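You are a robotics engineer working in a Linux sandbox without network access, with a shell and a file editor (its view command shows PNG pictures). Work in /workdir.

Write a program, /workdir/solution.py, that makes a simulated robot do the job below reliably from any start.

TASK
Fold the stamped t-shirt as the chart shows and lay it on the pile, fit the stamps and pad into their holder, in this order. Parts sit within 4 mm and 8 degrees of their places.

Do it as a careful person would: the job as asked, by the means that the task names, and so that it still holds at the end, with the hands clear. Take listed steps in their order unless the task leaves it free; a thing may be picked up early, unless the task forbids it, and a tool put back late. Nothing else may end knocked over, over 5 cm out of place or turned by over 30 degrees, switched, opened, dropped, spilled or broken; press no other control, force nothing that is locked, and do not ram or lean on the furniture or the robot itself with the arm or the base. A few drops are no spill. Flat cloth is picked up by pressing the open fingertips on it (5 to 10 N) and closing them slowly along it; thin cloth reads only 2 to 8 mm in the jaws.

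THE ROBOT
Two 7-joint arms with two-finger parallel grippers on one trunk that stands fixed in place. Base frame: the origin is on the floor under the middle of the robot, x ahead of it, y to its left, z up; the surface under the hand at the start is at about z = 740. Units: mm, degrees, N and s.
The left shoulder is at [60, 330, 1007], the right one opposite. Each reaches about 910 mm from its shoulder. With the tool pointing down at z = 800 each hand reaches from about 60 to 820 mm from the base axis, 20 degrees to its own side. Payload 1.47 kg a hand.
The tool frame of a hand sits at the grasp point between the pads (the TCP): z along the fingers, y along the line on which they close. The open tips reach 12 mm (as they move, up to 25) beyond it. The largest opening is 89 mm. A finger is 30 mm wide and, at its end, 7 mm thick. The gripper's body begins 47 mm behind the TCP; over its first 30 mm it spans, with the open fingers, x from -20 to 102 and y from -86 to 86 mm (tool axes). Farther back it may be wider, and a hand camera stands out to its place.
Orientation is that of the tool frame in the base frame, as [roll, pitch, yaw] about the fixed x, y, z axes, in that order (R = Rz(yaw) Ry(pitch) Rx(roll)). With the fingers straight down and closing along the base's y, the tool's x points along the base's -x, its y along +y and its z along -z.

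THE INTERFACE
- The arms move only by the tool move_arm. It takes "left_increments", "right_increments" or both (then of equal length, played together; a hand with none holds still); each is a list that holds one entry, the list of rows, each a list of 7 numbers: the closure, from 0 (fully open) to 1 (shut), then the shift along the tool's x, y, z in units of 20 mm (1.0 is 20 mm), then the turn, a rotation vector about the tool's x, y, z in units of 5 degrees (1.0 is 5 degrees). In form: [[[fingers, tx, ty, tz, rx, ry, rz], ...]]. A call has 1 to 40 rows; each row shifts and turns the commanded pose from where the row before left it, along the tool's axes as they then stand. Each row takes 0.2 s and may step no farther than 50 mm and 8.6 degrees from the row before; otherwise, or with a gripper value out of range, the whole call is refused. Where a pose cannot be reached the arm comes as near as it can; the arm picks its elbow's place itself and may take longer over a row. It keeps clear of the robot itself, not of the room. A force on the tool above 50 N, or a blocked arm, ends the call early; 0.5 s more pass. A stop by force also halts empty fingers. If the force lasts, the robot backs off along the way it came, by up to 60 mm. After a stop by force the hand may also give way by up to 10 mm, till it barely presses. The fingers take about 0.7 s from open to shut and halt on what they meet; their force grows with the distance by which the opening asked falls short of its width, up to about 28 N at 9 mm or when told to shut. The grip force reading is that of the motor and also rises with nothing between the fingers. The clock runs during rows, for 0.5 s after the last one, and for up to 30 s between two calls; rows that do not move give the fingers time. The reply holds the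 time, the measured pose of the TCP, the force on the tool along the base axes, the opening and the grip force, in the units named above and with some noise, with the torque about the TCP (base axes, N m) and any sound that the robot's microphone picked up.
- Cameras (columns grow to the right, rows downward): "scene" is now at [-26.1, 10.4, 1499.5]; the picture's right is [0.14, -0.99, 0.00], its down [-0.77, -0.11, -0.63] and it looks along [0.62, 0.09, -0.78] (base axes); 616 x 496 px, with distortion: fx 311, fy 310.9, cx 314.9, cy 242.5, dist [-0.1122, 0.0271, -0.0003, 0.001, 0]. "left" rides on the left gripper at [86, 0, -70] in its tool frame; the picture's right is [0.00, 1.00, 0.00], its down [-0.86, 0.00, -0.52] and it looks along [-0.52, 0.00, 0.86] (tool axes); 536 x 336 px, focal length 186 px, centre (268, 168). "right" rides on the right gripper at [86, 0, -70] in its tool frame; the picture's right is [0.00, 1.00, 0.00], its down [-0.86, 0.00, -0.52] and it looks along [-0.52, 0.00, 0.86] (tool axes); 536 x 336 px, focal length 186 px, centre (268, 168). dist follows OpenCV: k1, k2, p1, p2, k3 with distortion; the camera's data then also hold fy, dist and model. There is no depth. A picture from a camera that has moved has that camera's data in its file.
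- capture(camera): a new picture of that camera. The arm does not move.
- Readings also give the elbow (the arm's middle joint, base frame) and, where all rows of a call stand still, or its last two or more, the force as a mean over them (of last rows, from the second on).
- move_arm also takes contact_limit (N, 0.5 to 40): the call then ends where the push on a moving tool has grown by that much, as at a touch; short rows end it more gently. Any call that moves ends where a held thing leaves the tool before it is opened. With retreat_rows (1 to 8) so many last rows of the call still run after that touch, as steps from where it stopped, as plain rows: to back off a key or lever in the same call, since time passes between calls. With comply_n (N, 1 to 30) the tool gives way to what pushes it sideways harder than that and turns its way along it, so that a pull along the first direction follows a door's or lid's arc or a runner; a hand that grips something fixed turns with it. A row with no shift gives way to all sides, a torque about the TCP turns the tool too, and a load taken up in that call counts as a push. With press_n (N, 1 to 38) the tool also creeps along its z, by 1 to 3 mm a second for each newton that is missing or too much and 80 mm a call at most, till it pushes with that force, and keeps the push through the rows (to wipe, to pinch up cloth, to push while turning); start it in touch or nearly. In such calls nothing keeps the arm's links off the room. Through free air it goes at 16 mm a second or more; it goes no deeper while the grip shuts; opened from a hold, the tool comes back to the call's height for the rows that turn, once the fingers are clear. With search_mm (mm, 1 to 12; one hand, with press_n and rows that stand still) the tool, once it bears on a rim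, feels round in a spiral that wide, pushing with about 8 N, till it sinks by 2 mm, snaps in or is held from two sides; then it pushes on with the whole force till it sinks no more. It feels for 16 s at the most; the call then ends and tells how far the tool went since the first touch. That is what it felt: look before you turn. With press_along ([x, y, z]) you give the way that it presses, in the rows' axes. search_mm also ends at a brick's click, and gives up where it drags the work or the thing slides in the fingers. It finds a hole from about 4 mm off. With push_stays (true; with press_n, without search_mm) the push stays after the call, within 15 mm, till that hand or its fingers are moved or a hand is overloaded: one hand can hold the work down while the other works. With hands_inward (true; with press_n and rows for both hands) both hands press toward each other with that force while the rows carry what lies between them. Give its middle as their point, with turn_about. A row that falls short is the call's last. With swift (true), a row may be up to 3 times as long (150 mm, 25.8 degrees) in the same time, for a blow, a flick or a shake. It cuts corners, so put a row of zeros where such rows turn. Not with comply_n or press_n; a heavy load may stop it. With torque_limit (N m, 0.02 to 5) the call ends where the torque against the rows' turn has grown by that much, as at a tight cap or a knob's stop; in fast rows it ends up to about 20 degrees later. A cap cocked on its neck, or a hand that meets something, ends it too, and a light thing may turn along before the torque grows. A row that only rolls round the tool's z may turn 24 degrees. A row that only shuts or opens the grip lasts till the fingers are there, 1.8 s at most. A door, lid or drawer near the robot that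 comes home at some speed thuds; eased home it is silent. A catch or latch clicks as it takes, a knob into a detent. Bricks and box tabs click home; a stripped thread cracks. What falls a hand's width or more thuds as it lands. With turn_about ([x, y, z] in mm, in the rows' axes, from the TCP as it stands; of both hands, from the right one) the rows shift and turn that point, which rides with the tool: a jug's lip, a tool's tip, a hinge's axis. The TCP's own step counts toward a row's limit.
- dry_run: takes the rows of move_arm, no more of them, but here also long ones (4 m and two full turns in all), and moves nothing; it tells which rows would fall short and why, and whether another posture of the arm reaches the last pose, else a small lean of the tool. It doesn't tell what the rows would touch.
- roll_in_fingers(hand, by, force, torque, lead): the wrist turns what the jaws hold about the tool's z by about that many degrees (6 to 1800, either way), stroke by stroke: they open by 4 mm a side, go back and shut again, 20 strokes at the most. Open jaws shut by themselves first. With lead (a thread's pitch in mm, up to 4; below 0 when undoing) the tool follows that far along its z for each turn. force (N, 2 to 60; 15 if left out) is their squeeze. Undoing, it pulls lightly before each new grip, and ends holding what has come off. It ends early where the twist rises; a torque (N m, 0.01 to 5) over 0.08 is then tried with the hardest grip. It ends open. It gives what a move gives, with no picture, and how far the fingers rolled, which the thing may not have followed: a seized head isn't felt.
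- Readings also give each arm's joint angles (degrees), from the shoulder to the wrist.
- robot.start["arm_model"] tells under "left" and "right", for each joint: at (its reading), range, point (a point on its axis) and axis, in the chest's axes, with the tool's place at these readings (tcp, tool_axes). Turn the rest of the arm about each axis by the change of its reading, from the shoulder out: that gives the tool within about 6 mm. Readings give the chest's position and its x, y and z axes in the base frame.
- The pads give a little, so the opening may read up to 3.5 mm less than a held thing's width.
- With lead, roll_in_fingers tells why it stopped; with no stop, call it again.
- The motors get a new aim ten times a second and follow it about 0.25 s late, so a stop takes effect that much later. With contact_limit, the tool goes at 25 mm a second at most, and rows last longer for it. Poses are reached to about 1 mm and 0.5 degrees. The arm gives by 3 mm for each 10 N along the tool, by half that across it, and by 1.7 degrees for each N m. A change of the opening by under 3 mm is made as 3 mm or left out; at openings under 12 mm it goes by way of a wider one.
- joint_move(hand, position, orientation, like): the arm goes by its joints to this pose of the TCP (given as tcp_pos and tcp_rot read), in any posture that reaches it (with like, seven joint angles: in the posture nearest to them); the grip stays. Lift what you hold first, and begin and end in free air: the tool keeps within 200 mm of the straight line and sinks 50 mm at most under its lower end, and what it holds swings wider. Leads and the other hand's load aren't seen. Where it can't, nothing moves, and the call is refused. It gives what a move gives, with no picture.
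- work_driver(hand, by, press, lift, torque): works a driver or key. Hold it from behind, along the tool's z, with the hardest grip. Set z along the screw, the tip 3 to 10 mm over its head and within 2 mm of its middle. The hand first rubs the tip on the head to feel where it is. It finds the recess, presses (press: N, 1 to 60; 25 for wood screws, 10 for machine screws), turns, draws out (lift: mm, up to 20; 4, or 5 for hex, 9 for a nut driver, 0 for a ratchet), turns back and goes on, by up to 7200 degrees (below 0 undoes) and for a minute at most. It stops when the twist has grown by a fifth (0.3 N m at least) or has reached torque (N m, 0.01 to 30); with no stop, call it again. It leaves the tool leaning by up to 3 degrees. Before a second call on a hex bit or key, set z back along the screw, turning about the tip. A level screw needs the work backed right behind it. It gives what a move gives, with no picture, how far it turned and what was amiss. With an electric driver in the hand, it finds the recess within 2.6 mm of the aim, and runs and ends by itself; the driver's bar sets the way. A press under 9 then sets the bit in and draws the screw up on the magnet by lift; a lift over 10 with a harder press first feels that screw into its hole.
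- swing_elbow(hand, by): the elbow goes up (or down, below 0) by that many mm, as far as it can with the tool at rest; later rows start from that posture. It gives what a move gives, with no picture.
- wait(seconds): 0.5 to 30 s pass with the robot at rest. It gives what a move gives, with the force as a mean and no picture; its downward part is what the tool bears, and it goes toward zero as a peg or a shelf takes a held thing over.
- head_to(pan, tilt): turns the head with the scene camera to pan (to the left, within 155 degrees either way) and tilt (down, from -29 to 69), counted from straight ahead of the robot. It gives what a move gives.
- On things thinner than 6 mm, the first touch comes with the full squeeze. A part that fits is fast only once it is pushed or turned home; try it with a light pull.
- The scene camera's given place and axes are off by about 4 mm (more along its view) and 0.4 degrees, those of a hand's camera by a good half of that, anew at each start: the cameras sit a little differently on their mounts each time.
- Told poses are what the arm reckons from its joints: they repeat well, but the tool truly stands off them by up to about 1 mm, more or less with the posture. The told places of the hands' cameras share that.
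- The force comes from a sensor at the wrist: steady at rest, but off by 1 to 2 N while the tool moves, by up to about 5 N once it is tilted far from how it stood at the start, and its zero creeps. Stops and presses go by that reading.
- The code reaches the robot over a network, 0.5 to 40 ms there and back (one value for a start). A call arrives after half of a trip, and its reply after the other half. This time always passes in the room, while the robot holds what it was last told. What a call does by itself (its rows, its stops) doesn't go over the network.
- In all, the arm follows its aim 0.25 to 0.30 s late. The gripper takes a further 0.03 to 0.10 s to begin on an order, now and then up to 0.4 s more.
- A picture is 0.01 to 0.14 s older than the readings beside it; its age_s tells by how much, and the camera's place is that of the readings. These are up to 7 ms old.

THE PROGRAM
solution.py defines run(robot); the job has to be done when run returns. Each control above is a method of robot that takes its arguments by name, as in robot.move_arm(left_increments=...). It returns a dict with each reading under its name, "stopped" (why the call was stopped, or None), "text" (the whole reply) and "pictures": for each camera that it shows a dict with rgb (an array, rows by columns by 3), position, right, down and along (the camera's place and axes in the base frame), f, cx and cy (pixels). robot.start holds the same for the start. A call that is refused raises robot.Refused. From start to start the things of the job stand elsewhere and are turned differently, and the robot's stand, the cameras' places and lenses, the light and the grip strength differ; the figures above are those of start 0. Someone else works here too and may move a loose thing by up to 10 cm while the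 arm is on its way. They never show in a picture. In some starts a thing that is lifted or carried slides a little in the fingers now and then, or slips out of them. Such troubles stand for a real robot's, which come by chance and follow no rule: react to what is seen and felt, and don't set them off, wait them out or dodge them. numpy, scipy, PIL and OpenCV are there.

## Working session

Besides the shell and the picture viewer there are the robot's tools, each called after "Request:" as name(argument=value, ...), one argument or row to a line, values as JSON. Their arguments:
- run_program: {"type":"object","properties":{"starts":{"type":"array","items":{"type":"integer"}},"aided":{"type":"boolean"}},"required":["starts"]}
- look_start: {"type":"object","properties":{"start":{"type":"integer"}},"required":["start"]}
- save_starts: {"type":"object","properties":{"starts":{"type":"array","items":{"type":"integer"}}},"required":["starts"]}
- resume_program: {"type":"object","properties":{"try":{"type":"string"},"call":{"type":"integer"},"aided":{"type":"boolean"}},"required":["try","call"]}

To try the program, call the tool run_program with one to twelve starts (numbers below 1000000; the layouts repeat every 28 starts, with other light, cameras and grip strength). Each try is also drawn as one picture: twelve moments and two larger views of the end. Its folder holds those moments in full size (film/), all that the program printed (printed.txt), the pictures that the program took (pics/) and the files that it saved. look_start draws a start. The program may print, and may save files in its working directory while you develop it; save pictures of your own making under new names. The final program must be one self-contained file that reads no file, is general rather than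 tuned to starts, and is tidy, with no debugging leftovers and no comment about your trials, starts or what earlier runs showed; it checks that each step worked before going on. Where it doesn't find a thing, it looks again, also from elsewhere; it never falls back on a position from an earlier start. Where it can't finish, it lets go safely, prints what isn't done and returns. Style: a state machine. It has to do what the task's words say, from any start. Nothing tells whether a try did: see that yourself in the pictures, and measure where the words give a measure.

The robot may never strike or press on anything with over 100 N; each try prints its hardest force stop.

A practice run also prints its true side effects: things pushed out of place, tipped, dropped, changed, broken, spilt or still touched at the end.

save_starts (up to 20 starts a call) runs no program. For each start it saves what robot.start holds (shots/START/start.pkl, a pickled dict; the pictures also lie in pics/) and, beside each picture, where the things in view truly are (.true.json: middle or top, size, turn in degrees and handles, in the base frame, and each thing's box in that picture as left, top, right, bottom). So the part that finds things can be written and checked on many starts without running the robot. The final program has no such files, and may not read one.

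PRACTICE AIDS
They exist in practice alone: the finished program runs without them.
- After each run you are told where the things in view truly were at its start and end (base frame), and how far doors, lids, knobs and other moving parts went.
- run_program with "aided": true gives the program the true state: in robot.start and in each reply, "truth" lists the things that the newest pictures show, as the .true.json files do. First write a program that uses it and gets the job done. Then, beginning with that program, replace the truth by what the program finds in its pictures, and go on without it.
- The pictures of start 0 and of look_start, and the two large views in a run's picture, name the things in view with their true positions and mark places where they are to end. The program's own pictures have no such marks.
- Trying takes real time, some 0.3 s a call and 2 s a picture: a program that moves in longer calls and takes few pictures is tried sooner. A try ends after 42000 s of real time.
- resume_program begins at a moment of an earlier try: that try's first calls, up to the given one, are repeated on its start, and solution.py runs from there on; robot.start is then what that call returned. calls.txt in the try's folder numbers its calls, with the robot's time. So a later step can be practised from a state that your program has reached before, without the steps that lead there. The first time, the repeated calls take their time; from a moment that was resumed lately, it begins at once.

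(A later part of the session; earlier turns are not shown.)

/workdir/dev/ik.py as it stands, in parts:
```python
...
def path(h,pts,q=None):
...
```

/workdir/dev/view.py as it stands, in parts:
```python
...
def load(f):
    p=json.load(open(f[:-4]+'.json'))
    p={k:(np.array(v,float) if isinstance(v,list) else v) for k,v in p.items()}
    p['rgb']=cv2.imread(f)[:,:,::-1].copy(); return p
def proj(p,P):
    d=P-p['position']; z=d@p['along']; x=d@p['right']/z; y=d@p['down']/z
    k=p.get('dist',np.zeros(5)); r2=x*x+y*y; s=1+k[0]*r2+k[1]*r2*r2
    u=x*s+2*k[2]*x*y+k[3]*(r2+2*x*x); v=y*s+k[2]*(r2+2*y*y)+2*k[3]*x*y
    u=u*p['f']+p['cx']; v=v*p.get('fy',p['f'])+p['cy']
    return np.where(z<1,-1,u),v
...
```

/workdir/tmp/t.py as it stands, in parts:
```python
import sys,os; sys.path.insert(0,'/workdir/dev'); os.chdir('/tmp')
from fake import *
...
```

Request:
run_program(
  starts=[18,46,74,102,130,158,186,214,242,270,298,326],
  aided=true,
)

```text
start 18: the program ran to its end; ended at 133 s after 64 calls; force stops 0; side effects: none; picture: runs/008_start18/film.png
truly, at the start (base frame, mm): stamped t-shirt middle [615.0, -123.0, 766.0], its own corners (two of the hem, then the upper outer ends) [[629.0, -135.0, 741.0], [616.0, -70.0, 741.0], [607.0, -29.0, 745.0], [653.0, -214.0, 741.0]], the middle of its top edge [652.0, -14.0, 741.0], 24% lying open; stamp holder middle [682.0, 264.0, 748.0], turned -105.0 degrees; round fabric stamp middle [364.0, 393.0, 754.0], turned -43.0 degrees; square fabric stamp middle [495.0, 125.0, 754.0], turned 86.0 degrees; hexagon fabric stamp middle [408.0, 104.0, 754.0], turned -127.0 degrees; oblong fabric stamp middle [434.0, 208.0, 754.0], turned 48.0 degrees; fabric ink pad middle [411.0, 295.0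, 751.0], turned 36.0 degrees; folding chart middle [864.0, -94.0, 873.0], turned -84.0 degrees
truly, at the end (base frame, mm): stamped t-shirt middle [468.0, -519.0, 788.0], its own corners (two of the hem, then the upper outer ends) [[525.0, -616.0, 817.0], [516.0, -593.0, 803.0], [394.0, -460.0, 777.0], [457.0, -488.0, 792.0]], the middle of its top edge [453.0, -388.0, 742.0], 26% lying open; stamp holder middle [682.0, 264.0, 748.0], turned -105.0 degrees; round fabric stamp middle [364.0, 393.0, 754.0], turned -43.0 degrees; square fabric stamp middle [495.0, 125.0, 754.0], turned 86.0 degrees; hexagon fabric stamp middle [408.0, 104.0, 754.0], turned -127.0 degrees; oblong fabric stamp middle [434.0, 208.0, 754.0], turned 48.0 degrees; fabric ink pad middle [411.0, 295.0, 751.0], turned 36.0 degrees; folded t-shirt middle [527.0, -563.0, 771.0], turned -61.0 degrees; folded t-shirt middle [533.0, -559.0, 750.0], turned -64.0 degrees

start 46: the program ran to its end; ended at 128 s after 63 calls; force stops 0; side effects: none; picture: runs/008_start46/film.png
truly, at the start (base frame, mm): stamped t-shirt middle [615.0, -124.0, 766.0], its own corners (two of the hem, then the upper outer ends) [[629.0, -136.0, 741.0], [616.0, -70.0, 741.0], [607.0, -29.0, 745.0], [653.0, -215.0, 741.0]], the middle of its top edge [652.0, -15.0, 741.0], 24% lying open; stamp holder middle [682.0, 264.0, 748.0], turned -105.0 degrees; round fabric stamp middle [365.0, 393.0, 754.0], turned -43.0 degrees; square fabric stamp middle [495.0, 125.0, 754.0], turned 86.0 degrees; hexagon fabric stamp middle [408.0, 104.0, 754.0], turned -127.0 degrees; oblong fabric stamp middle [434.0, 208.0, 754.0], turned 48.0 degrees; fabric ink pad middle [411.0, 295.0, 751.0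], turned 36.0 degrees
truly, at the end (base frame, mm): stamped t-shirt middle [490.0, -514.0, 787.0], its own corners (two of the hem, then the upper outer ends) [[517.0, -588.0, 810.0], [595.0, -579.0, 784.0], [414.0, -470.0, 741.0], [488.0, -459.0, 761.0]], the middle of its top edge [528.0, -387.0, 749.0], 26% lying open; stamp holder middle [682.0, 264.0, 748.0], turned -105.0 degrees; round fabric stamp middle [365.0, 393.0, 754.0], turned -43.0 degrees; square fabric stamp middle [495.0, 125.0, 754.0], turned 86.0 degrees; hexagon fabric stamp middle [408.0, 104.0, 754.0], turned -127.0 degrees; oblong fabric stamp middle [434.0, 208.0, 754.0], turned 48.0 degrees; fabric ink pad middle [411.0, 295.0, 751.0], turned 36.0 degrees; folded t-shirt middle [526.0, -563.0, 771.0], turned -61.0 degrees; folded t-shirt middle [533.0, -559.0, 750.0], turned -64.0 degrees

start 74: the program ran to its end; ended at 48 s after 22 calls; force stops 0; side effects: none; picture: runs/008_start74/film.png
truly, at the start (base frame, mm): stamped t-shirt middle [615.0, -124.0, 766.0], its own corners (two of the hem, then the upper outer ends) [[629.0, -136.0, 741.0], [616.0, -70.0, 741.0], [607.0, -29.0, 745.0], [653.0, -215.0, 741.0]], the middle of its top edge [652.0, -15.0, 741.0], 24% lying open; stamp holder middle [682.0, 264.0, 748.0], turned -105.0 degrees; round fabric stamp middle [365.0, 393.0, 754.0], turned -43.0 degrees; square fabric stamp middle [495.0, 125.0, 754.0], turned 86.0 degrees; hexagon fabric stamp middle [408.0, 104.0, 754.0], turned -127.0 degrees; oblong fabric stamp middle [434.0, 208.0, 754.0], turned 48.0 degrees; fabric ink pad middle [411.0, 295.0, 751.0], turned 36.0 degrees
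truly, at the end (base frame, mm): stamped t-shirt middle [679.0, -302.0, 764.0], its own corners (two of the hem, then the upper outer ends) [[676.0, -263.0, 811.0], [603.0, -180.0, 742.0], [659.0, -214.0, 741.0], [754.0, -391.0, 741.0]], the middle of its top edge [719.0, -273.0, 741.0], 23% lying open; stamp holder middle [682.0, 264.0, 748.0], turned -105.0 degrees; round fabric stamp middle [365.0, 393.0, 754.0], turned -43.0 degrees; square fabric stamp middle [495.0, 125.0, 754.0], turned 86.0 degrees; hexagon fabric stamp middle [408.0, 104.0, 754.0], turned -127.0 degrees; oblong fabric stamp middle [434.0, 208.0, 754.0], turned 48.0 degrees; fabric ink pad middle [411.0, 295.0, 751.0], turned 36.0 degrees; folded t-shirt middle [526.0, -563.0, 771.0], turned -61.0 degrees; folded t-shirt middle [533.0, -559.0, 750.0], turned -64.0 degrees
stopped: stopped in row 4 (left hand): the held thing left the tool; the commanded pose is now the measured one

start 102: the program ran to its end; ended at 136 s after 64 calls; force stops 0; side effects: none; picture: runs/008_start102/film.png
truly, at the start (base frame, mm): stamped t-shirt middle [615.0, -123.0, 766.0], its own corners (two of the hem, then the upper outer ends) [[629.0, -135.0, 741.0], [616.0, -70.0, 741.0], [607.0, -29.0, 745.0], [653.0, -214.0, 741.0]], the middle of its top edge [652.0, -14.0, 741.0], 24% lying open; stamp holder middle [682.0, 264.0, 748.0], turned -105.0 degrees; round fabric stamp middle [364.0, 393.0, 754.0], turned -43.0 degrees; square fabric stamp middle [495.0, 125.0, 754.0], turned 86.0 degrees; hexagon fabric stamp middle [408.0, 104.0, 754.0], turned -127.0 degrees; oblong fabric stamp middle [434.0, 208.0, 754.0], turned 48.0 degrees; fabric ink pad middle [411.0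, 295.0, 751.0], turned 36.0 degrees
truly, at the end (base frame, mm): stamped t-shirt middle [487.0, -491.0, 783.0], its own corners (two of the hem, then the upper outer ends) [[507.0, -623.0, 785.0], [502.0, -620.0, 785.0], [500.0, -440.0, 773.0], [470.0, -451.0, 763.0]], the middle of its top edge [541.0, -349.0, 742.0], 27% lying open; stamp holder middle [682.0, 264.0, 748.0], turned -105.0 degrees; round fabric stamp middle [364.0, 393.0, 754.0], turned -43.0 degrees; square fabric stamp middle [495.0, 125.0, 754.0], turned 86.0 degrees; hexagon fabric stamp middle [408.0, 104.0, 754.0], turned -127.0 degrees; oblong fabric stamp middle [434.0, 208.0, 754.0], turned 48.0 degrees; fabric ink pad middle [411.0, 295.0, 751.0], turned 36.0 degrees; folded t-shirt middle [527.0, -563.0, 771.0], turned -61.0 degrees; folded t-shirt middle [533.0, -559.0, 750.0], turned -64.0 degrees

start 130: the program ran to its end; ended at 141 s after 63 calls; force stops 0; side effects: none; picture: runs/008_start130/film.png
truly, at the start (base frame, mm): stamped t-shirt middle [615.0, -123.0, 766.0], its own corners (two of the hem, then the upper outer ends) [[629.0, -135.0, 741.0], [616.0, -70.0, 741.0], [607.0, -29.0, 745.0], [653.0, -214.0, 741.0]], the middle of its top edge [652.0, -14.0, 741.0], 24% lying open; stamp holder middle [682.0, 264.0, 748.0], turned -105.0 degrees; round fabric stamp middle [364.0, 393.0, 754.0], turned -43.0 degrees; square fabric stamp middle [495.0, 125.0, 754.0], turned 86.0 degrees; hexagon fabric stamp middle [408.0, 104.0, 754.0], turned -127.0 degrees; oblong fabric stamp middle [434.0, 208.0, 754.0], turned 48.0 degrees; fabric ink pad middle [411.0, 295.0, 751.0], turned 36.0 degrees; folding chart middle [864.0, -94.0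, 873.0], turned -84.0 degrees
truly, at the end (base frame, mm): stamped t-shirt middle [559.0, -543.0, 801.0], its own corners (two of the hem, then the upper outer ends) [[574.0, -458.0, 789.0], [553.0, -536.0, 783.0], [673.0, -584.0, 747.0], [595.0, -495.0, 789.0]], the middle of its top edge [635.0, -518.0, 779.0], 26% lying open; stamp holder middle [682.0, 264.0, 748.0], turned -105.0 degrees; round fabric stamp middle [364.0, 393.0, 754.0], turned -43.0 degrees; square fabric stamp middle [495.0, 125.0, 754.0], turned 86.0 degrees; hexagon fabric stamp middle [408.0, 104.0, 754.0], turned -127.0 degrees; oblong fabric stamp middle [434.0, 208.0, 754.0], turned 48.0 degrees; fabric ink pad middle [411.0, 295.0, 751.0], turned 36.0 degrees; folded t-shirt middle [527.0, -563.0, 771.0], turned -61.0 degrees; folded t-shirt middle [533.0, -559.0, 750.0], turned -64.0 degrees

start 158: the program ran to its end; ended at 126 s after 64 calls; force stops 0; side effects: none; picture: runs/008_start158/film.png
truly, at the start (base frame, mm): stamped t-shirt middle [615.0, -124.0, 766.0], its own corners (two of the hem, then the upper outer ends) [[629.0, -136.0, 741.0], [616.0, -70.0, 741.0], [607.0, -29.0, 745.0], [653.0, -215.0, 741.0]], the middle of its top edge [652.0, -15.0, 741.0], 24% lying open; stamp holder middle [682.0, 264.0, 748.0], turned -105.0 degrees; round fabric stamp middle [365.0, 393.0, 754.0], turned -43.0 degrees; square fabric stamp middle [495.0, 125.0, 754.0], turned 86.0 degrees; hexagon fabric stamp middle [408.0, 104.0, 754.0], turned -127.0 degrees; oblong fabric stamp middle [434.0, 208.0, 754.0], turned 48.0 degrees; fabric ink pad middle [411.0, 295.0, 751.0], turned 36.0 degrees
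truly, at the end (base frame, mm): stamped t-shirt middle [557.0, -541.0, 800.0], its own corners (two of the hem, then the upper outer ends) [[580.0, -438.0, 775.0], [583.0, -550.0, 783.0], [615.0, -518.0, 787.0], [589.0, -529.0, 797.0]], the middle of its top edge [651.0, -511.0, 788.0], 26% lying open; stamp holder middle [682.0, 264.0, 748.0], turned -105.0 degrees; round fabric stamp middle [365.0, 393.0, 754.0], turned -43.0 degrees; square fabric stamp middle [495.0, 125.0, 754.0], turned 86.0 degrees; hexagon fabric stamp middle [408.0, 104.0, 754.0], turned -127.0 degrees; oblong fabric stamp middle [434.0, 208.0, 754.0], turned 48.0 degrees; fabric ink pad middle [411.0, 295.0, 751.0], turned 36.0 degrees; folded t-shirt middle [526.0, -563.0, 771.0], turned -61.0 degrees; folded t-shirt middle [533.0, -559.0, 750.0], turned -64.0 degrees

start 186: the program ran to its end; ended at 129 s after 64 calls; force stops 0; side effects: none; picture: runs/008_start186/film.png
truly, at the start (base frame, mm): stamped t-shirt middle [615.0, -123.0, 766.0], its own corners (two of the hem, then the upper outer ends) [[629.0, -135.0, 741.0], [616.0, -70.0, 741.0], [607.0, -29.0, 745.0], [653.0, -214.0, 741.0]], the middle of its top edge [652.0, -14.0, 741.0], 24% lying open; stamp holder middle [682.0, 264.0, 748.0], turned -105.0 degrees; round fabric stamp middle [364.0, 393.0, 754.0], turned -43.0 degrees; square fabric stamp middle [495.0, 125.0, 754.0], turned 86.0 degrees; hexagon fabric stamp middle [408.0, 104.0, 754.0], turned -127.0 degrees; oblong fabric stamp middle [434.0, 208.0, 754.0], turned 48.0 degrees; fabric ink pad middle [411.0, 295.0, 751.0], turned 36.0 degrees; folding chart middle [864.0, -94.0, 873.0], turned -84.0 degrees
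truly, at the end (base frame, mm): stamped t-shirt middle [556.0, -538.0, 805.0], its own corners (two of the hem, then the upper outer ends) [[563.0, -451.0, 787.0], [604.0, -508.0, 783.0], [577.0, -549.0, 805.0], [617.0, -447.0, 764.0]], the middle of its top edge [608.0, -498.0, 785.0], 23% lying open; stamp holder middle [682.0, 264.0, 748.0], turned -105.0 degrees; round fabric stamp middle [364.0, 393.0, 754.0], turned -43.0 degrees; square fabric stamp middle [495.0, 125.0, 754.0], turned 86.0 degrees; hexagon fabric stamp middle [408.0, 104.0, 754.0], turned -127.0 degrees; oblong fabric stamp middle [434.0, 208.0, 754.0], turned 48.0 degrees; fabric ink pad middle [411.0, 295.0, 751.0], turned 36.0 degrees; folded t-shirt middle [527.0, -563.0, 771.0], turned -61.0 degrees; folded t-shirt middle [533.0, -559.0, 750.0], turned -64.0 degrees

start 214: the program ran to its end; ended at 128 s after 63 calls; force stops 0; side effects: none; picture: runs/008_start214/film.png
truly, at the start (base frame, mm): stamped t-shirt middle [615.0, -123.0, 766.0], its own corners (two of the hem, then the upper outer ends) [[629.0, -135.0, 741.0], [616.0, -70.0, 741.0], [607.0, -29.0, 745.0], [653.0, -214.0, 741.0]], the middle of its top edge [652.0, -14.0, 741.0], 24% lying open; stamp holder middle [682.0, 264.0, 748.0], turned -105.0 degrees; round fabric stamp middle [364.0, 393.0, 754.0], turned -43.0 degrees; square fabric stamp middle [495.0, 125.0, 754.0], turned 86.0 degrees; hexagon fabric stamp middle [408.0, 104.0, 754.0], turned -127.0 degrees; oblong fabric stamp middle [434.0, 208.0, 754.0], turned 48.0 degrees; fabric ink pad middle [411.0, 295.0, 751.0], turned 36.0 degrees
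truly, at the end (base frame, mm): stamped t-shirt middle [562.0, -548.0, 803.0], its own corners (two of the hem, then the upper outer ends) [[579.0, -442.0, 773.0], [579.0, -565.0, 783.0], [664.0, -578.0, 745.0], [571.0, -546.0, 815.0]], the middle of its top edge [645.0, -529.0, 777.0], 23% lying open; stamp holder middle [682.0, 264.0, 748.0], turned -105.0 degrees; round fabric stamp middle [364.0, 393.0, 754.0], turned -43.0 degrees; square fabric stamp middle [495.0, 125.0, 754.0], turned 86.0 degrees; hexagon fabric stamp middle [408.0, 104.0, 754.0], turned -127.0 degrees; oblong fabric stamp middle [434.0, 208.0, 754.0], turned 48.0 degrees; fabric ink pad middle [411.0, 295.0, 751.0], turned 36.0 degrees; folded t-shirt middle [527.0, -563.0, 771.0], turned -61.0 degrees; folded t-shirt middle [533.0, -559.0, 750.0], turned -64.0 degrees

start 242: the program ran to its end; ended at 131 s after 64 calls; force stops 0; side effects: none; picture: runs/008_start242/film.png
truly, at the start (base frame, mm): stamped t-shirt middle [615.0, -123.0, 766.0], its own corners (two of the hem, then the upper outer ends) [[629.0, -135.0, 741.0], [616.0, -70.0, 741.0], [607.0, -29.0, 745.0], [653.0, -214.0, 741.0]], the middle of its top edge [652.0, -14.0, 741.0], 24% lying open; stamp holder middle [682.0, 264.0, 748.0], turned -105.0 degrees; round fabric stamp middle [364.0, 393.0, 754.0], turned -43.0 degrees; square fabric stamp middle [495.0, 125.0, 754.0], turned 86.0 degrees; hexagon fabric stamp middle [408.0, 104.0, 754.0], turned -127.0 degrees; oblong fabric stamp middle [434.0, 208.0, 754.0], turned 48.0 degrees; fabric ink pad middle [411.0, 295.0, 751.0], turned 36.0 degrees; folding chart middle [864.0, -94.0, 873.0], turned -84.0 degrees
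truly, at the end (base frame, mm): stamped t-shirt middle [536.0, -561.0, 802.0], its own corners (two of the hem, then the upper outer ends) [[598.0, -471.0, 813.0], [644.0, -512.0, 776.0], [619.0, -542.0, 792.0], [544.0, -599.0, 818.0]], the middle of its top edge [633.0, -562.0, 803.0], 22% lying open; stamp holder middle [682.0, 264.0, 748.0], turned -105.0 degrees; round fabric stamp middle [364.0, 393.0, 754.0], turned -43.0 degrees; square fabric stamp middle [495.0, 125.0, 754.0], turned 86.0 degrees; hexagon fabric stamp middle [408.0, 104.0, 754.0], turned -127.0 degrees; oblong fabric stamp middle [434.0, 208.0, 754.0], turned 48.0 degrees; fabric ink pad middle [411.0, 295.0, 751.0], turned 36.0 degrees; folded t-shirt middle [527.0, -563.0, 771.0], turned -61.0 degrees; folded t-shirt middle [533.0, -559.0, 750.0], turned -64.0 degrees

start 270: the program ran to its end; ended at 126 s after 64 calls; force stops 0; side effects: none; picture: runs/008_start270/film.png
truly, at the start (base frame, mm): stamped t-shirt middle [615.0, -123.0, 766.0], its own corners (two of the hem, then the upper outer ends) [[629.0, -135.0, 741.0], [616.0, -70.0, 741.0], [607.0, -29.0, 745.0], [653.0, -214.0, 741.0]], the middle of its top edge [652.0, -14.0, 741.0], 24% lying open; stamp holder middle [682.0, 264.0, 748.0], turned -105.0 degrees; round fabric stamp middle [364.0, 393.0, 754.0], turned -43.0 degrees; square fabric stamp middle [495.0, 125.0, 754.0], turned 86.0 degrees; hexagon fabric stamp middle [408.0, 104.0, 754.0], turned -127.0 degrees; oblong fabric stamp middle [434.0, 208.0, 754.0], turned 48.0 degrees; fabric ink pad middle [411.0, 295.0, 751.0], turned 36.0 degrees; folding chart middle [864.0, -94.0, 873.0], turned -84.0 degrees
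truly, at the end (base frame, mm): stamped t-shirt middle [555.0, -571.0, 801.0], its own corners (two of the hem, then the upper outer ends) [[592.0, -463.0, 800.0], [642.0, -519.0, 786.0], [533.0, -562.0, 789.0], [567.0, -591.0, 799.0]], the middle of its top edge [644.0, -513.0, 776.0], 21% lying open; stamp holder middle [682.0, 264.0, 748.0], turned -105.0 degrees; round fabric stamp middle [364.0, 393.0, 754.0], turned -43.0 degrees; square fabric stamp middle [495.0, 125.0, 754.0], turned 86.0 degrees; hexagon fabric stamp middle [408.0, 104.0, 754.0], turned -127.0 degrees; oblong fabric stamp middle [434.0, 208.0, 754.0], turned 48.0 degrees; fabric ink pad middle [411.0, 295.0, 751.0], turned 36.0 degrees; folded t-shirt middle [527.0, -563.0, 771.0], turned -61.0 degrees; folded t-shirt middle [533.0, -559.0, 750.0], turned -64.0 degrees

start 298: the program ran to its end; ended at 128 s after 63 calls; force stops 0; side effects: none; picture: runs/008_start298/film.png
truly, at the start (base frame, mm): stamped t-shirt middle [615.0, -123.0, 766.0], its own corners (two of the hem, then the upper outer ends) [[629.0, -135.0, 741.0], [616.0, -70.0, 741.0], [607.0, -29.0, 745.0], [653.0, -214.0, 741.0]], the middle of its top edge [652.0, -14.0, 741.0], 24% lying open; stamp holder middle [682.0, 264.0, 748.0], turned -105.0 degrees; round fabric stamp middle [364.0, 393.0, 754.0], turned -43.0 degrees; square fabric stamp middle [495.0, 125.0, 754.0], turned 86.0 degrees; hexagon fabric stamp middle [408.0, 104.0, 754.0], turned -127.0 degrees; oblong fabric stamp middle [434.0, 208.0, 754.0], turned 48.0 degrees; fabric ink pad middle [411.0, 295.0, 751.0], turned 36.0 degrees
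truly, at the end (base frame, mm): stamped t-shirt middle [540.0, -559.0, 801.0], its own corners (two of the hem, then the upper outer ends) [[587.0, -444.0, 790.0], [666.0, -556.0, 777.0], [569.0, -549.0, 797.0], [539.0, -590.0, 811.0]], the middle of its top edge [640.0, -550.0, 803.0], 25% lying open; stamp holder middle [682.0, 264.0, 748.0], turned -105.0 degrees; round fabric stamp middle [364.0, 393.0, 754.0], turned -43.0 degrees; square fabric stamp middle [495.0, 125.0, 754.0], turned 86.0 degrees; hexagon fabric stamp middle [408.0, 104.0, 754.0], turned -127.0 degrees; oblong fabric stamp middle [434.0, 208.0, 754.0], turned 48.0 degrees; fabric ink pad middle [411.0, 295.0, 751.0], turned 36.0 degrees; folded t-shirt middle [527.0, -563.0, 771.0], turned -61.0 degrees; folded t-shirt middle [533.0, -559.0, 750.0], turned -64.0 degrees

start 326: the program ran to its end; ended at 126 s after 64 calls; force stops 0; side effects: none; picture: runs/008_start326/film.png
truly, at the start (base frame, mm): stamped t-shirt middle [615.0, -123.0, 766.0], its own corners (two of the hem, then the upper outer ends) [[629.0, -135.0, 741.0], [616.0, -70.0, 741.0], [607.0, -29.0, 745.0], [653.0, -214.0, 741.0]], the middle of its top edge [652.0, -14.0, 741.0], 24% lying open; stamp holder middle [682.0, 264.0, 748.0], turned -105.0 degrees; round fabric stamp middle [364.0, 393.0, 754.0], turned -43.0 degrees; square fabric stamp middle [495.0, 125.0, 754.0], turned 86.0 degrees; hexagon fabric stamp middle [408.0, 104.0, 754.0], turned -127.0 degrees; oblong fabric stamp middle [434.0, 208.0, 754.0], turned 48.0 degrees; fabric ink pad middle [411.0, 295.0, 751.0], turned 36.0 degrees
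truly, at the end (base frame, mm): stamped t-shirt middle [535.0, -578.0, 804.0], its own corners (two of the hem, then the upper outer ends) [[615.0, -483.0, 788.0], [654.0, -533.0, 784.0], [551.0, -630.0, 809.0], [515.0, -542.0, 805.0]], the middle of its top edge [619.0, -566.0, 783.0], 22% lying open; stamp holder middle [682.0, 264.0, 748.0], turned -105.0 degrees; round fabric stamp middle [364.0, 393.0, 754.0], turned -43.0 degrees; square fabric stamp middle [495.0, 125.0, 754.0], turned 86.0 degrees; hexagon fabric stamp middle [408.0, 104.0, 754.0], turned -127.0 degrees; oblong fabric stamp middle [434.0, 208.0, 754.0], turned 48.0 degrees; fabric ink pad middle [411.0, 295.0, 751.0], turned 36.0 degrees; folded t-shirt middle [527.0, -563.0, 771.0], turned -61.0 degrees; folded t-shirt middle [533.0, -559.0, 750.0], turned -64.0 degrees
```

```bash
cd /workdir
cut -d'c' -f1-9 runs/008_start18/log.txt | sed 's/ c\[\[.*//'; for s in 18 46 74 102 130 158 186 214 242 270 298 326; do grep -h " L " runs/008_start$s/log.txt; done; ls runs/008_start18/pics/*.png | xargs -n1 basename | tr '\n' ' '
cat > tmp/pick.py <<'E'
import sys,glob
run,tags=sys.argv[1],sys.argv[2].split(',')
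for s in sys.argv[3].split(','):
    d=f'runs/{run}_start{s}'
    L=[l.split()[0] for l in open(d+'/log.txt') if not l.startswith(' ')]
    P=[p for p in sorted(glob.glob(d+'/pics/*.png')) if '/000_' not in p]
    for t,p in zip(L,P):
        if t in tags: print(p)
E
python3 dev/view.py 260,820,-480,160 1.4 4 $(python3 tmp/pick.py 008 flat 18,46,74,102,130,158,186,214,242,270,298,326)
```

```text
rope t18.6 real828 l[400, 150, 950] o44.7 F-0.1 r[479, -328, 1021] o8.1 F-0.1 | [[476, -309, 742], [443, -68, 742], [508, -42, 748], [479, -320, 998]] n[489.0, -269.0, 781.0] top1024.0 open0.23
both t26.6 real1151 l[328, 48, 1167] o3.1 F-0.5 r[330, -366, 1170] o8.1 F-0.5 | [[316, -373, 889], [292, -87, 823], [329, 45, 1151], [330, -357, 1147]] n[369.0, -177.0, 1031.0] top1173.0 open0.22
laid t36.3 real1383 l[380, 229, 900] o40.0 F0.1 r[379, -559, 900] o39.5 F0.1 | [[443, -378, 742], [391, -84, 749], [718, 39, 742], [693, -365, 752]] n[652.0, -169.0, 742.0] top781.0 open0.69
hem t42.0 real1508 l[418, -100, 765] o3.6 F6.6 r[462, -356, 767] o4.4 F7.3 | [[464, -372, 742], [409, -83, 754], [718, 39, 742], [693, -365, 752]] n[652.0, -169.0, 742.0] top781.0 open0.65
hang t45.5 real1629 l[730, -15, 1203] o3.6 F0.1 r[734, -296, 1207] o3.9 F-0.2 | [[746, -308, 1183], [733, -1, 1186], [750, 18, 854], [783, -332, 870]] n[796.0, -143.0, 798.0] top1205.0 open0.18
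flat t54.4 real1798 l[379, 230, 901] o40.3 F0.3 r[380, -560, 900] o40.0 F-0.1 | [[319, -308, 742], [313, 0, 751], [609, 19, 741], [610, -318, 743]] n[727.0, -154.0, 743.0] top773.0 open0.88
  L 411 sleeves [(173, 293), (-164, 294)]
side-grip t62.9 real1933 l[594, -6, 768] o4.7 F6.8 r[335, -21, 767] o3.1 F7.2 | [[315, -307, 742], [316, -20, 751], [606, 2, 742], [610, -318, 743]] n[727.0, -154.0, 742.0] top769.0 open0.86
side-held t65.9 real2063 l[588, -120, 774] o4.4 F2.4 r[331, -106, 775] o3.1 F1.2 | [[316, -309, 742], [311, -105, 759], [600, -111, 749], [610, -318, 743]] n[726.0, -154.0, 742.0] top785.0 open0.7
side t71.2 real2137 l[379, 230, 901] o29.6 F-0.4 r[379, -560, 902] o30.4 F-0.5 | [[318, -310, 742], [311, -123, 753], [602, -107, 767], [610, -318, 742]] n[726.0, -150.0, 742.0] top781.0 open0.71
side-grip t79.7 real2265 l[340, -289, 765] o2.9 F5.5 r[595, -293, 768] o6.5 F7.1 | [[320, -293, 741], [311, -128, 752], [602, -110, 767], [616, -294, 745]] n[726.0, -150.0, 742.0] top781.0 open0.67
side-held t82.6 real2385 l[338, -202, 774] o2.9 F0.9 r[590, -197, 775] o6.5 F2.0 | [[318, -203, 749], [311, -127, 751], [602, -109, 767], [610, -198, 752]] n[726.0, -150.0, 742.0] top790.0 open0.51
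side t88.5 real2453 l[380, 230, 901] o29.6 F0.2 r[380, -561, 900] o30.4 F-0.2 | [[315, -208, 753], [311, -127, 751], [602, -110, 767], [608, -202, 755]] n[726.0, -150.0, 742.0] top792.0 open0.52
half-grip t97.6 real2558 l[340, -88, 768] o5.2 F6.0 r[340, -222, 771] o6.0 F8.5 | [[338, -207, 759], [326, -123, 764], [601, -110, 767], [608, -202, 755]] n[726.0, -150.0, 742.0] top792.0 open0.48
half-held t100.8 real2683 l[706, -77, 781] o5.2 F1.3 r[710, -227, 784] o5.2 F0.8 | [[709, -213, 773], [696, -116, 781], [620, -111, 765], [612, -203, 754]] n[728.0, -150.0, 742.0] top787.0 open0.24
half t107.0 real2756 l[381, 231, 899] o29.9 F-0.1 r[381, -561, 900] o29.9 F-0.1 | [[755, -209, 743], [759, -125, 742], [617, -112, 764], [611, -202, 754]] n[726.0, -150.0, 742.0] top779.0 open0.27
carry-grip t115.0 real2900 l[381, 231, 899] o29.9 F-0.1 r[701, -153, 770] o3.1 F5.4 | [[753, -194, 742], [753, -135, 742], [622, -112, 763], [613, -201, 754]] n[717.0, -152.0, 741.0] top779.0 open0.25
carry-hang t119.1 real3027 l[381, 231, 899] o29.9 F0.0 r[508, -154, 1036] o3.1 F-0.3 | [[560, -141, 904], [525, -159, 915], [583, -109, 773], [576, -195, 765]] n[684.0, -147.0, 742.0] top1033.0 open0.23
carry-over t124.5 real3237 l[381, 231, 899] o29.9 F0.1 r[425, -619, 1033] o3.1 F-0.4 | [[434, -653, 904], [441, -607, 919], [405, -460, 791], [463, -492, 794]] n[456.0, -387.0, 742.0] top1030.0 open0.21
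carry-down t127.9 real3380 l[381, 231, 899] o29.9 F0.0 r[590, -529, 822] o3.1 F0.0 | [[530, -607, 824], [521, -588, 802], [395, -459, 778], [458, -488, 792]] n[453.0, -388.0, 742.0] top846.0 open0.25
done t129.9 real3447 l[381, 231, 899] o29.9 F-0.1 r[590, -529, 992] o44.7 F0.2 | [[525, -616, 817], [516, -593, 803], [394, -460, 777], [457, -488, 792]] n[453.0, -388.0, 742.0] top842.0 open0.26
end t132.7 real3465 l[381, 231, 899] o29.9 F-0.3 r[301, -649, 1000] o44.7 F0.0 | [[525, -616, 817], [516, -593, 803], [394, -460, 777], [457, -488, 792]] n[453.0, -388.0, 742.0] top842.0 open0.26
  L 411 sleeves [(173, 293), (-164, 294)]
  L 410 sleeves [(174, 309), (-185, 303)]
  L 95 sleeves [(17, 12), (-80, 188)]
  L 417 sleeves [(189, 302), (-169, 305)]
  L 420 sleeves [(159, 309), (-188, 310)]
  L 392 sleeves [(233, 343), (-214, 327)]
  L 404 sleeves [(189, 298), (-152, 306)]
  L 387 sleeves [(177, 300), (-197, 300)]
  L 405 sleeves [(239, 331), (-194, 318)]
  L 403 sleeves [(176, 285), (-152, 282)]
  L 408 sleeves [(216, 314), (-195, 315)]
  L 414 sleeves [(242, 331), (-166, 331)]
000_left.png 000_right.png 000_scene.png 007_scene.png 012_scene.png 017_scene.png 021_scene.png 023_scene.png 028_scene.png 033_left.png 036_scene.png 040_scene.png 045_right.png 048_scene.png 052_scene.png 057_scene.png 059_scene.png 063_scene.png 068_right.png 071_scene.png 073_scene.png 075_scene.png 077_right.png 079_scene.png 
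```

View /workdir/tmp/a.png

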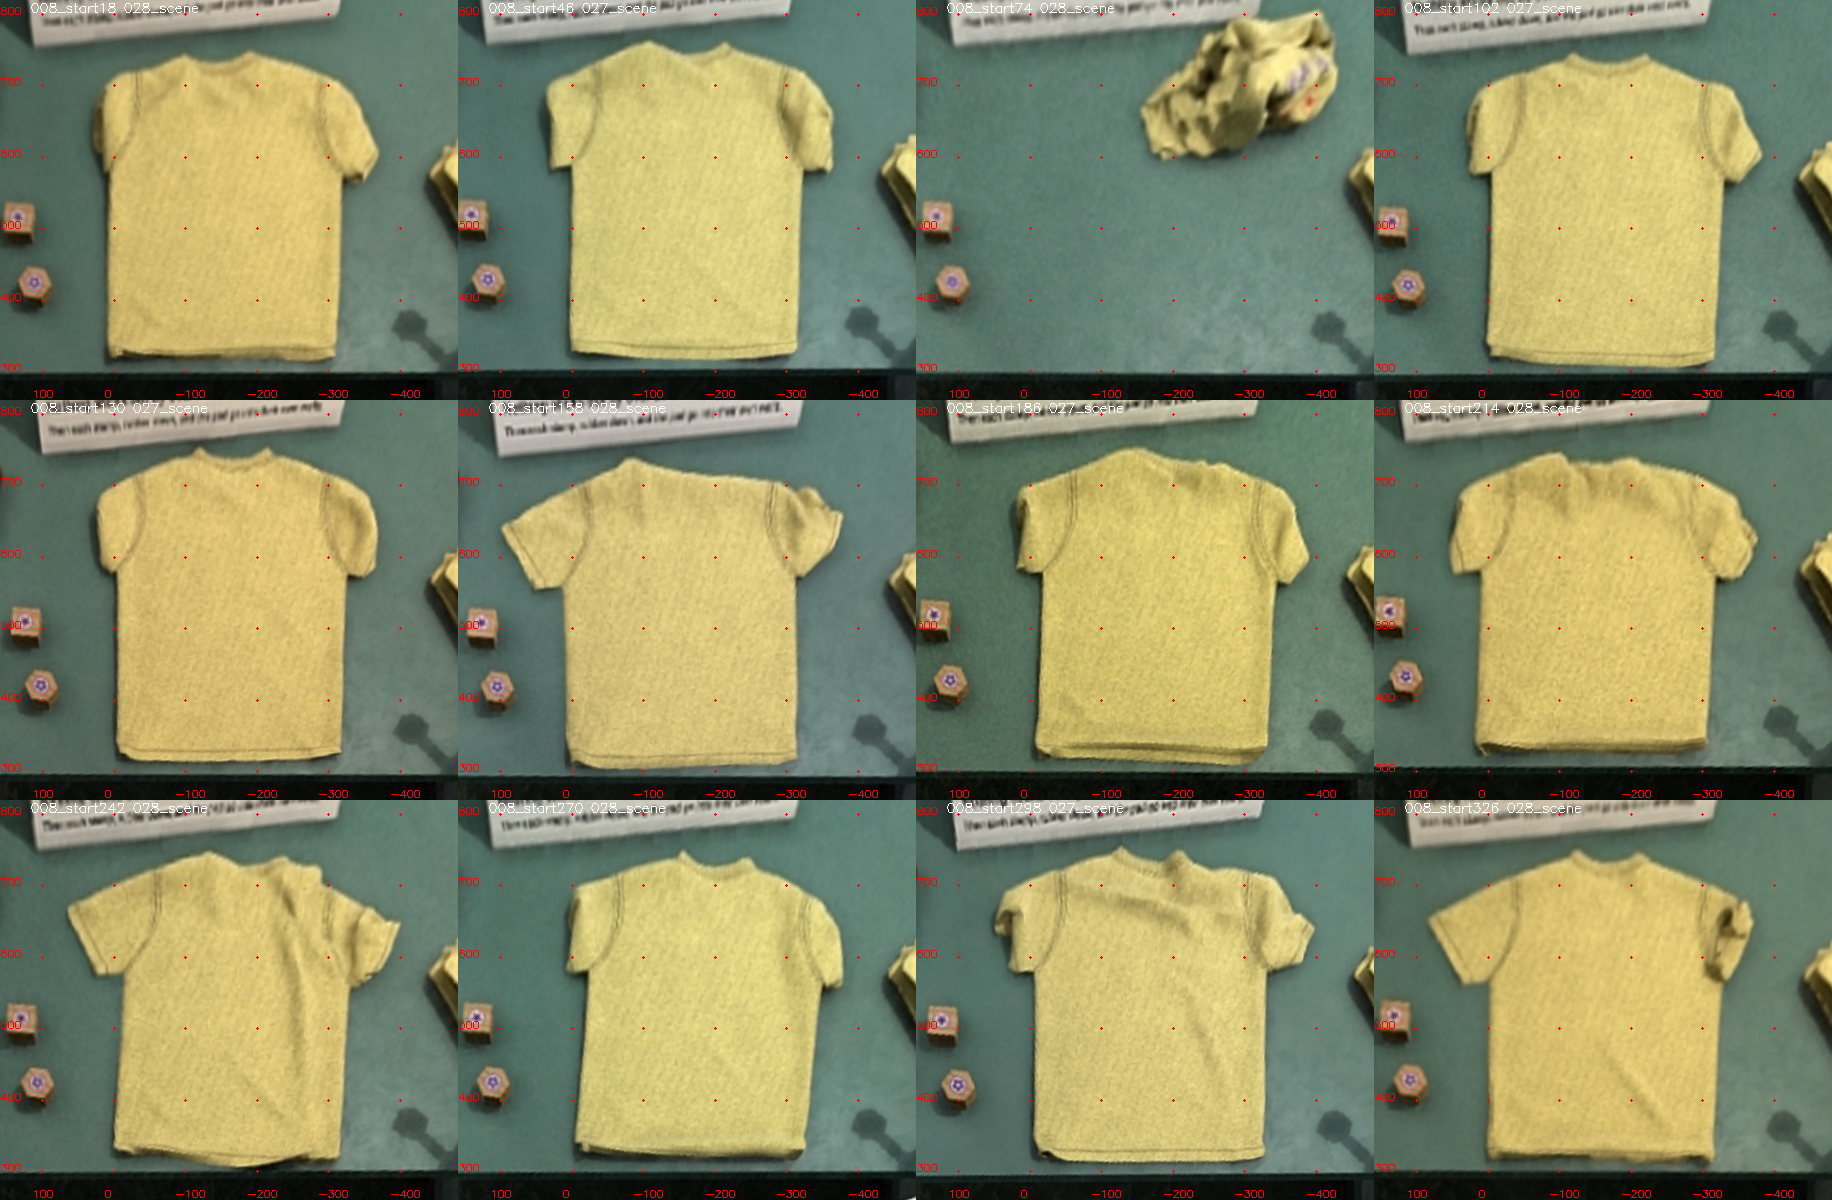

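```bash
cd /workdir && python3 dev/view.py 280,800,-400,120 1.7 6 $(python3 tmp/pick.py 008 side,half 18,46,102,130,158,186,214,242,298,326)
```

```text
(no output)
```

View /workdir/tmp/a.png

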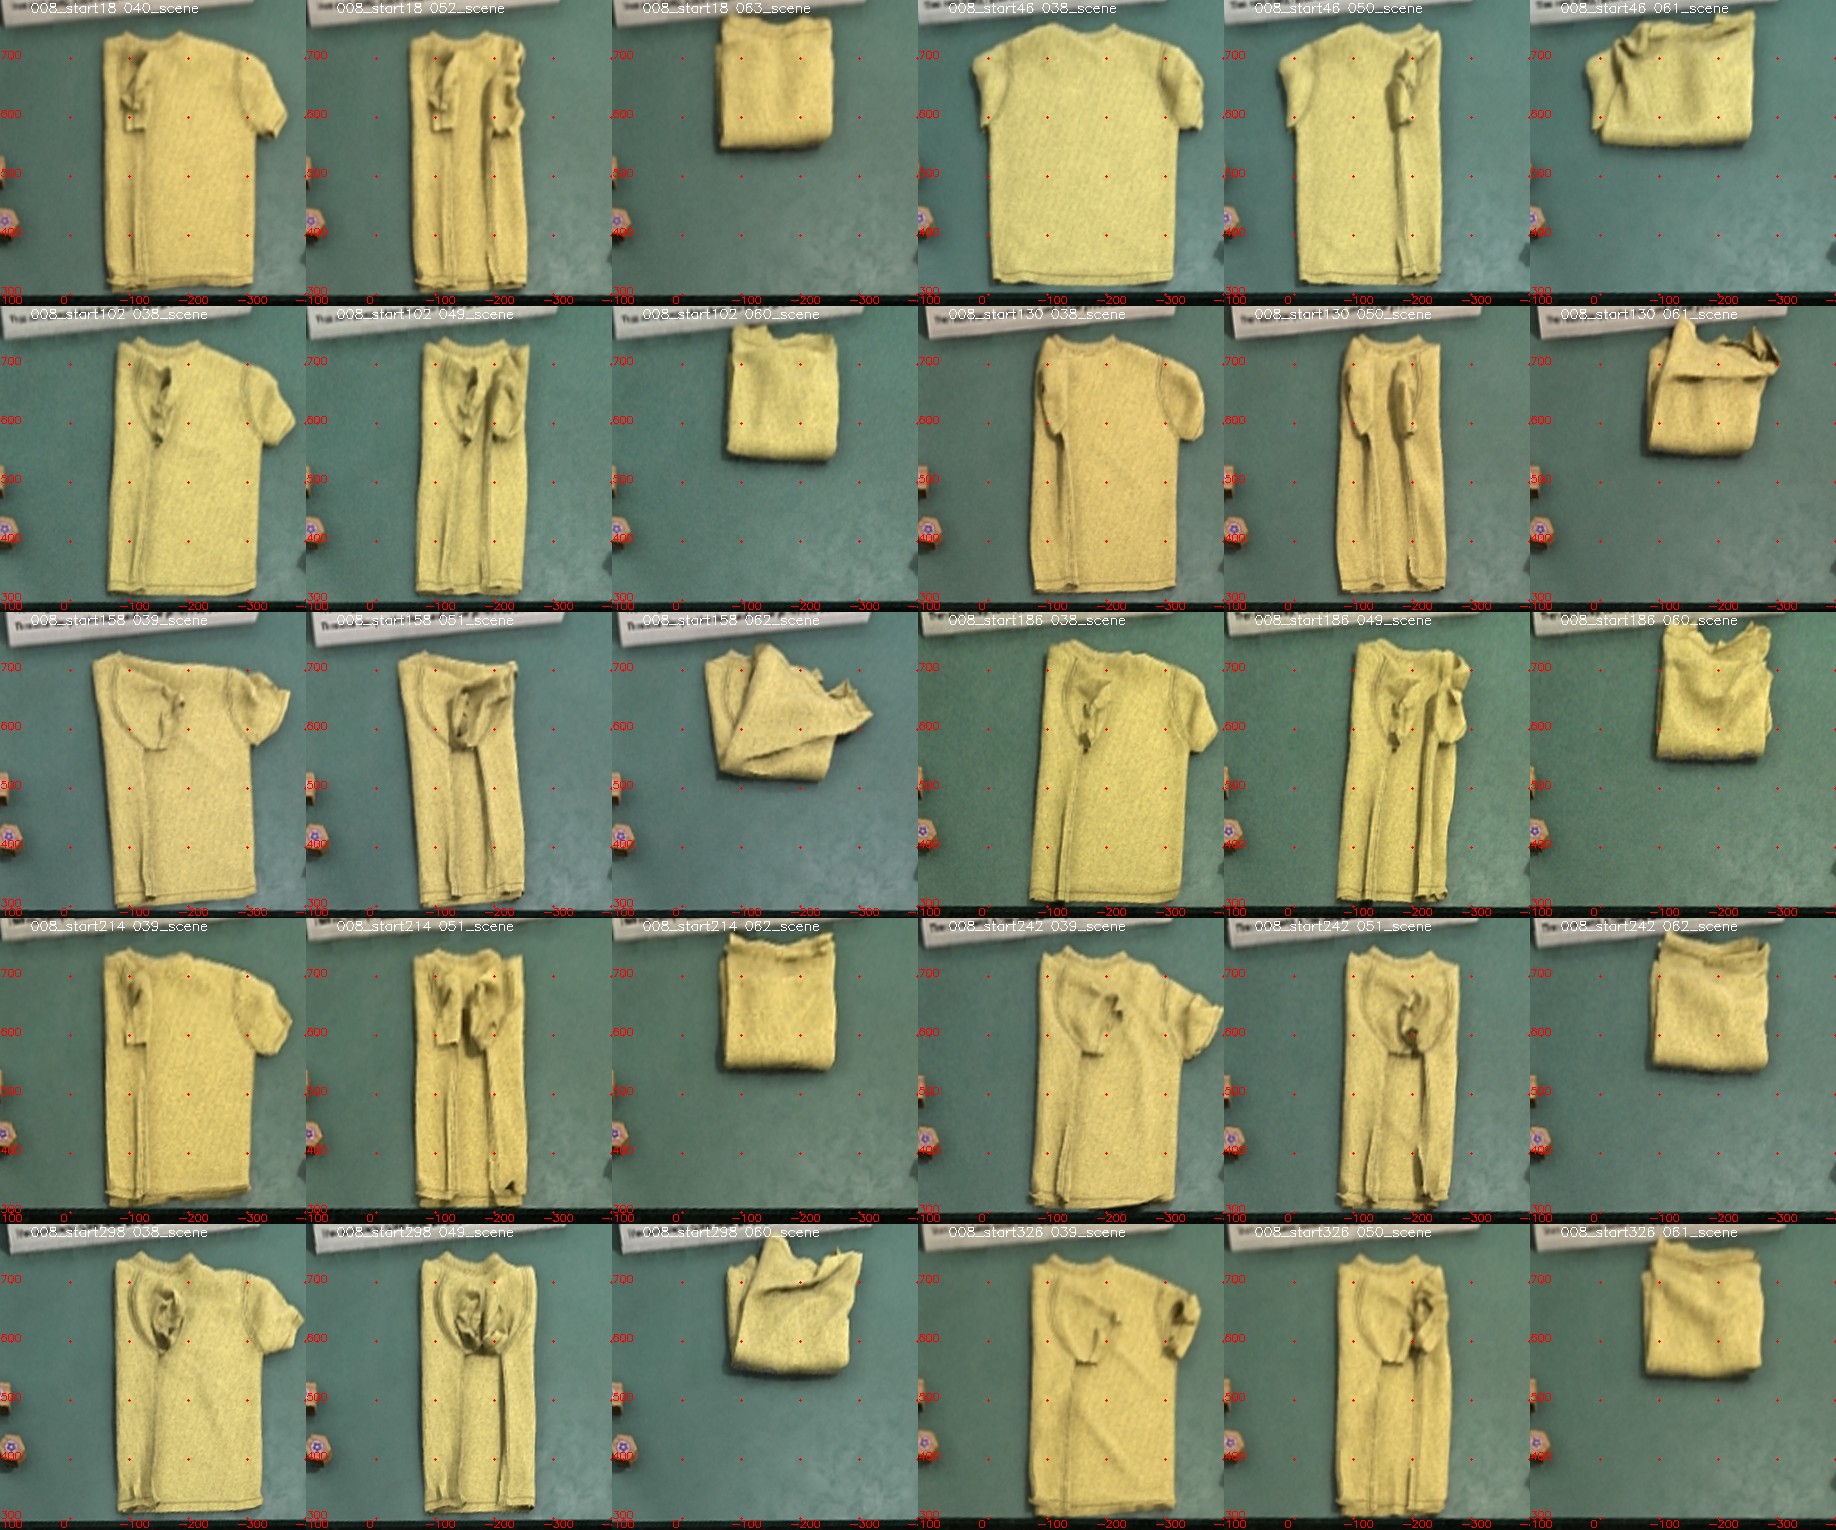

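```bash
cd /workdir && cat > tmp/crop.py <<'E'
import sys, cv2, numpy as np
sys.path.insert(0,'/workdir/dev'); from view import *
# crop.py x,y,z halfsize_mm outpx cols files
P=np.array([list(map(float,sys.argv[1].split(',')))]); hs=float(sys.argv[2]); n=int(sys.argv[3]); cols=int(sys.argv[4]); ims=[]
for f in sys.argv[5:]:
    p=load(f); u,v=proj(p,P); r=hs*p['f']/((P[0]-p['position'])@p['along'])
    M=np.array([[n/2/r,0,n/2-u[0]*n/2/r],[0,n/2/r,n/2-v[0]*n/2/r]])
    o=cv2.warpAffine(p['rgb'][:,:,::-1].copy(),M,(n,n),flags=cv2.INTER_CUBIC)
    o=np.clip(o*(235/np.percentile(o,99.5)),0,255).astype(np.uint8)
    cv2.putText(o,f.split('/')[-3]+' '+f.split('/')[-1][:-4],(5,12),0,0.4,(0,0,255),1); ims.append(o)
while len(ims)%cols: ims.append(ims[0]*0)
cv2.imwrite('/workdir/tmp/a.png',np.vstack([np.hstack(ims[i:i+cols]) for i in range(0,len(ims),cols)]))
E
python3 tmp/crop.py 560,-380,850 330 380 4 $(python3 tmp/pick.py 008 carry-hang,carry-over,carry-down,end 18,214,242,326); for s in 46 130 158 214 242 326; do grep -E "^(side-grip|side-held|half-grip|half-held|carry-grip)" runs/008_start$s/log.txt | cut -d'|' -f1 | sed 's/ real[0-9]*//' | awk -v s=$s '{printf "%s: %s\n", s, $0}'; done | grep -vE "^(214|242|326): side"
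```

```text
46: side-grip t59.0 l[621, -22, 767] o7.6 F7.2 r[342, -29, 767] o2.4 F6.9 
46: side-held t60.2 l[617, -34, 789] o7.6 F0.1 r[339, -46, 787] o2.4 F0.0 
46: side-grip t75.6 l[344, -289, 767] o4.3 F5.3 r[606, -330, 768] o5.2 F7.7 
46: side-held t78.5 l[346, -212, 774] o4.3 F2.5 r[605, -191, 773] o5.2 F1.6 
46: half-grip t92.9 l[349, -93, 769] o4.0 F7.4 r[345, -228, 771] o4.8 F6.1 
46: half-held t96.2 l[714, -96, 780] o4.0 F-0.8 r[713, -243, 783] o4.8 F1.0 
46: carry-grip t110.7 l[380, 230, 901] o30.0 F0.0 r[706, -171, 768] o4.0 F5.0 
130: side-grip t66.9 l[617, -27, 769] o6.3 F7.6 r[344, -25, 767] o3.6 F5.6 
130: side-held t69.1 l[611, -113, 775] o6.3 F2.7 r[342, -126, 772] o3.1 F1.3 
130: side-grip t84.1 l[345, -296, 767] o3.1 F5.4 r[615, -322, 768] o5.2 F7.8 
130: side-held t87.1 l[344, -192, 769] o3.1 F0.8 r[612, -182, 774] o4.8 F2.1 
130: half-grip t102.0 l[347, -93, 770] o4.8 F7.2 r[347, -229, 771] o3.1 F6.9 
130: half-held t106.6 l[723, -82, 778] o4.4 F1.1 r[727, -236, 785] o3.1 F0.8 
130: carry-grip t124.1 l[381, 231, 898] o29.6 F0.2 r[566, -160, 771] o2.7 F4.7 
158: side-grip t59.1 l[634, 67, 767] o3.5 F6.7 r[335, -17, 767] o3.5 F7.1 
158: side-held t61.4 l[637, -162, 773] o3.5 F1.9 r[337, -126, 771] o3.5 F0.1 
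158: side-grip t74.8 l[348, -295, 767] o2.7 F5.4 r[638, -324, 767] o4.3 F7.3 
158: side-held t77.7 l[341, -182, 768] o2.7 F0.0 r[624, -138, 774] o4.3 F0.9 
158: half-grip t91.3 l[337, -88, 771] o4.3 F8.3 r[345, -223, 771] o3.9 F7.1 
158: half-held t94.4 l[689, -59, 779] o4.3 F1.4 r[699, -210, 781] o3.9 F2.0 
158: carry-grip t109.9 l[380, 230, 900] o30.4 F0.1 r[539, -145, 770] o4.7 F5.9 
214: half-grip t92.8 l[345, -90, 769] o4.5 F7.4 r[344, -226, 770] o6.4 F6.6 
214: half-held t95.8 l[689, -86, 782] o3.8 F1.2 r[691, -231, 784] o5.1 F1.7 
214: carry-grip t110.5 l[381, 230, 900] o30.1 F-0.1 r[538, -159, 770] o2.9 F5.1 
242: half-grip t99.6 l[348, -95, 771] o4.7 F7.1 r[340, -231, 770] o6.1 F8.6 
242: half-held t102.6 l[708, -111, 780] o4.7 F3.1 r[702, -257, 783] o5.0 F1.6 
242: carry-grip t116.4 l[380, 230, 900] o29.5 F0.3 r[627, -243, 773] o5.0 F6.6 
326: half-grip t92.7 l[336, -93, 770] o5.2 F6.4 r[334, -227, 770] o3.6 F9.2 
326: half-held t97.0 l[709, -91, 779] o5.2 F0.2 r[712, -244, 784] o3.6 F0.3 
326: carry-grip t110.6 l[381, 231, 899] o30.0 F-0.1 r[628, -228, 778] o6.0 F7.6 
```

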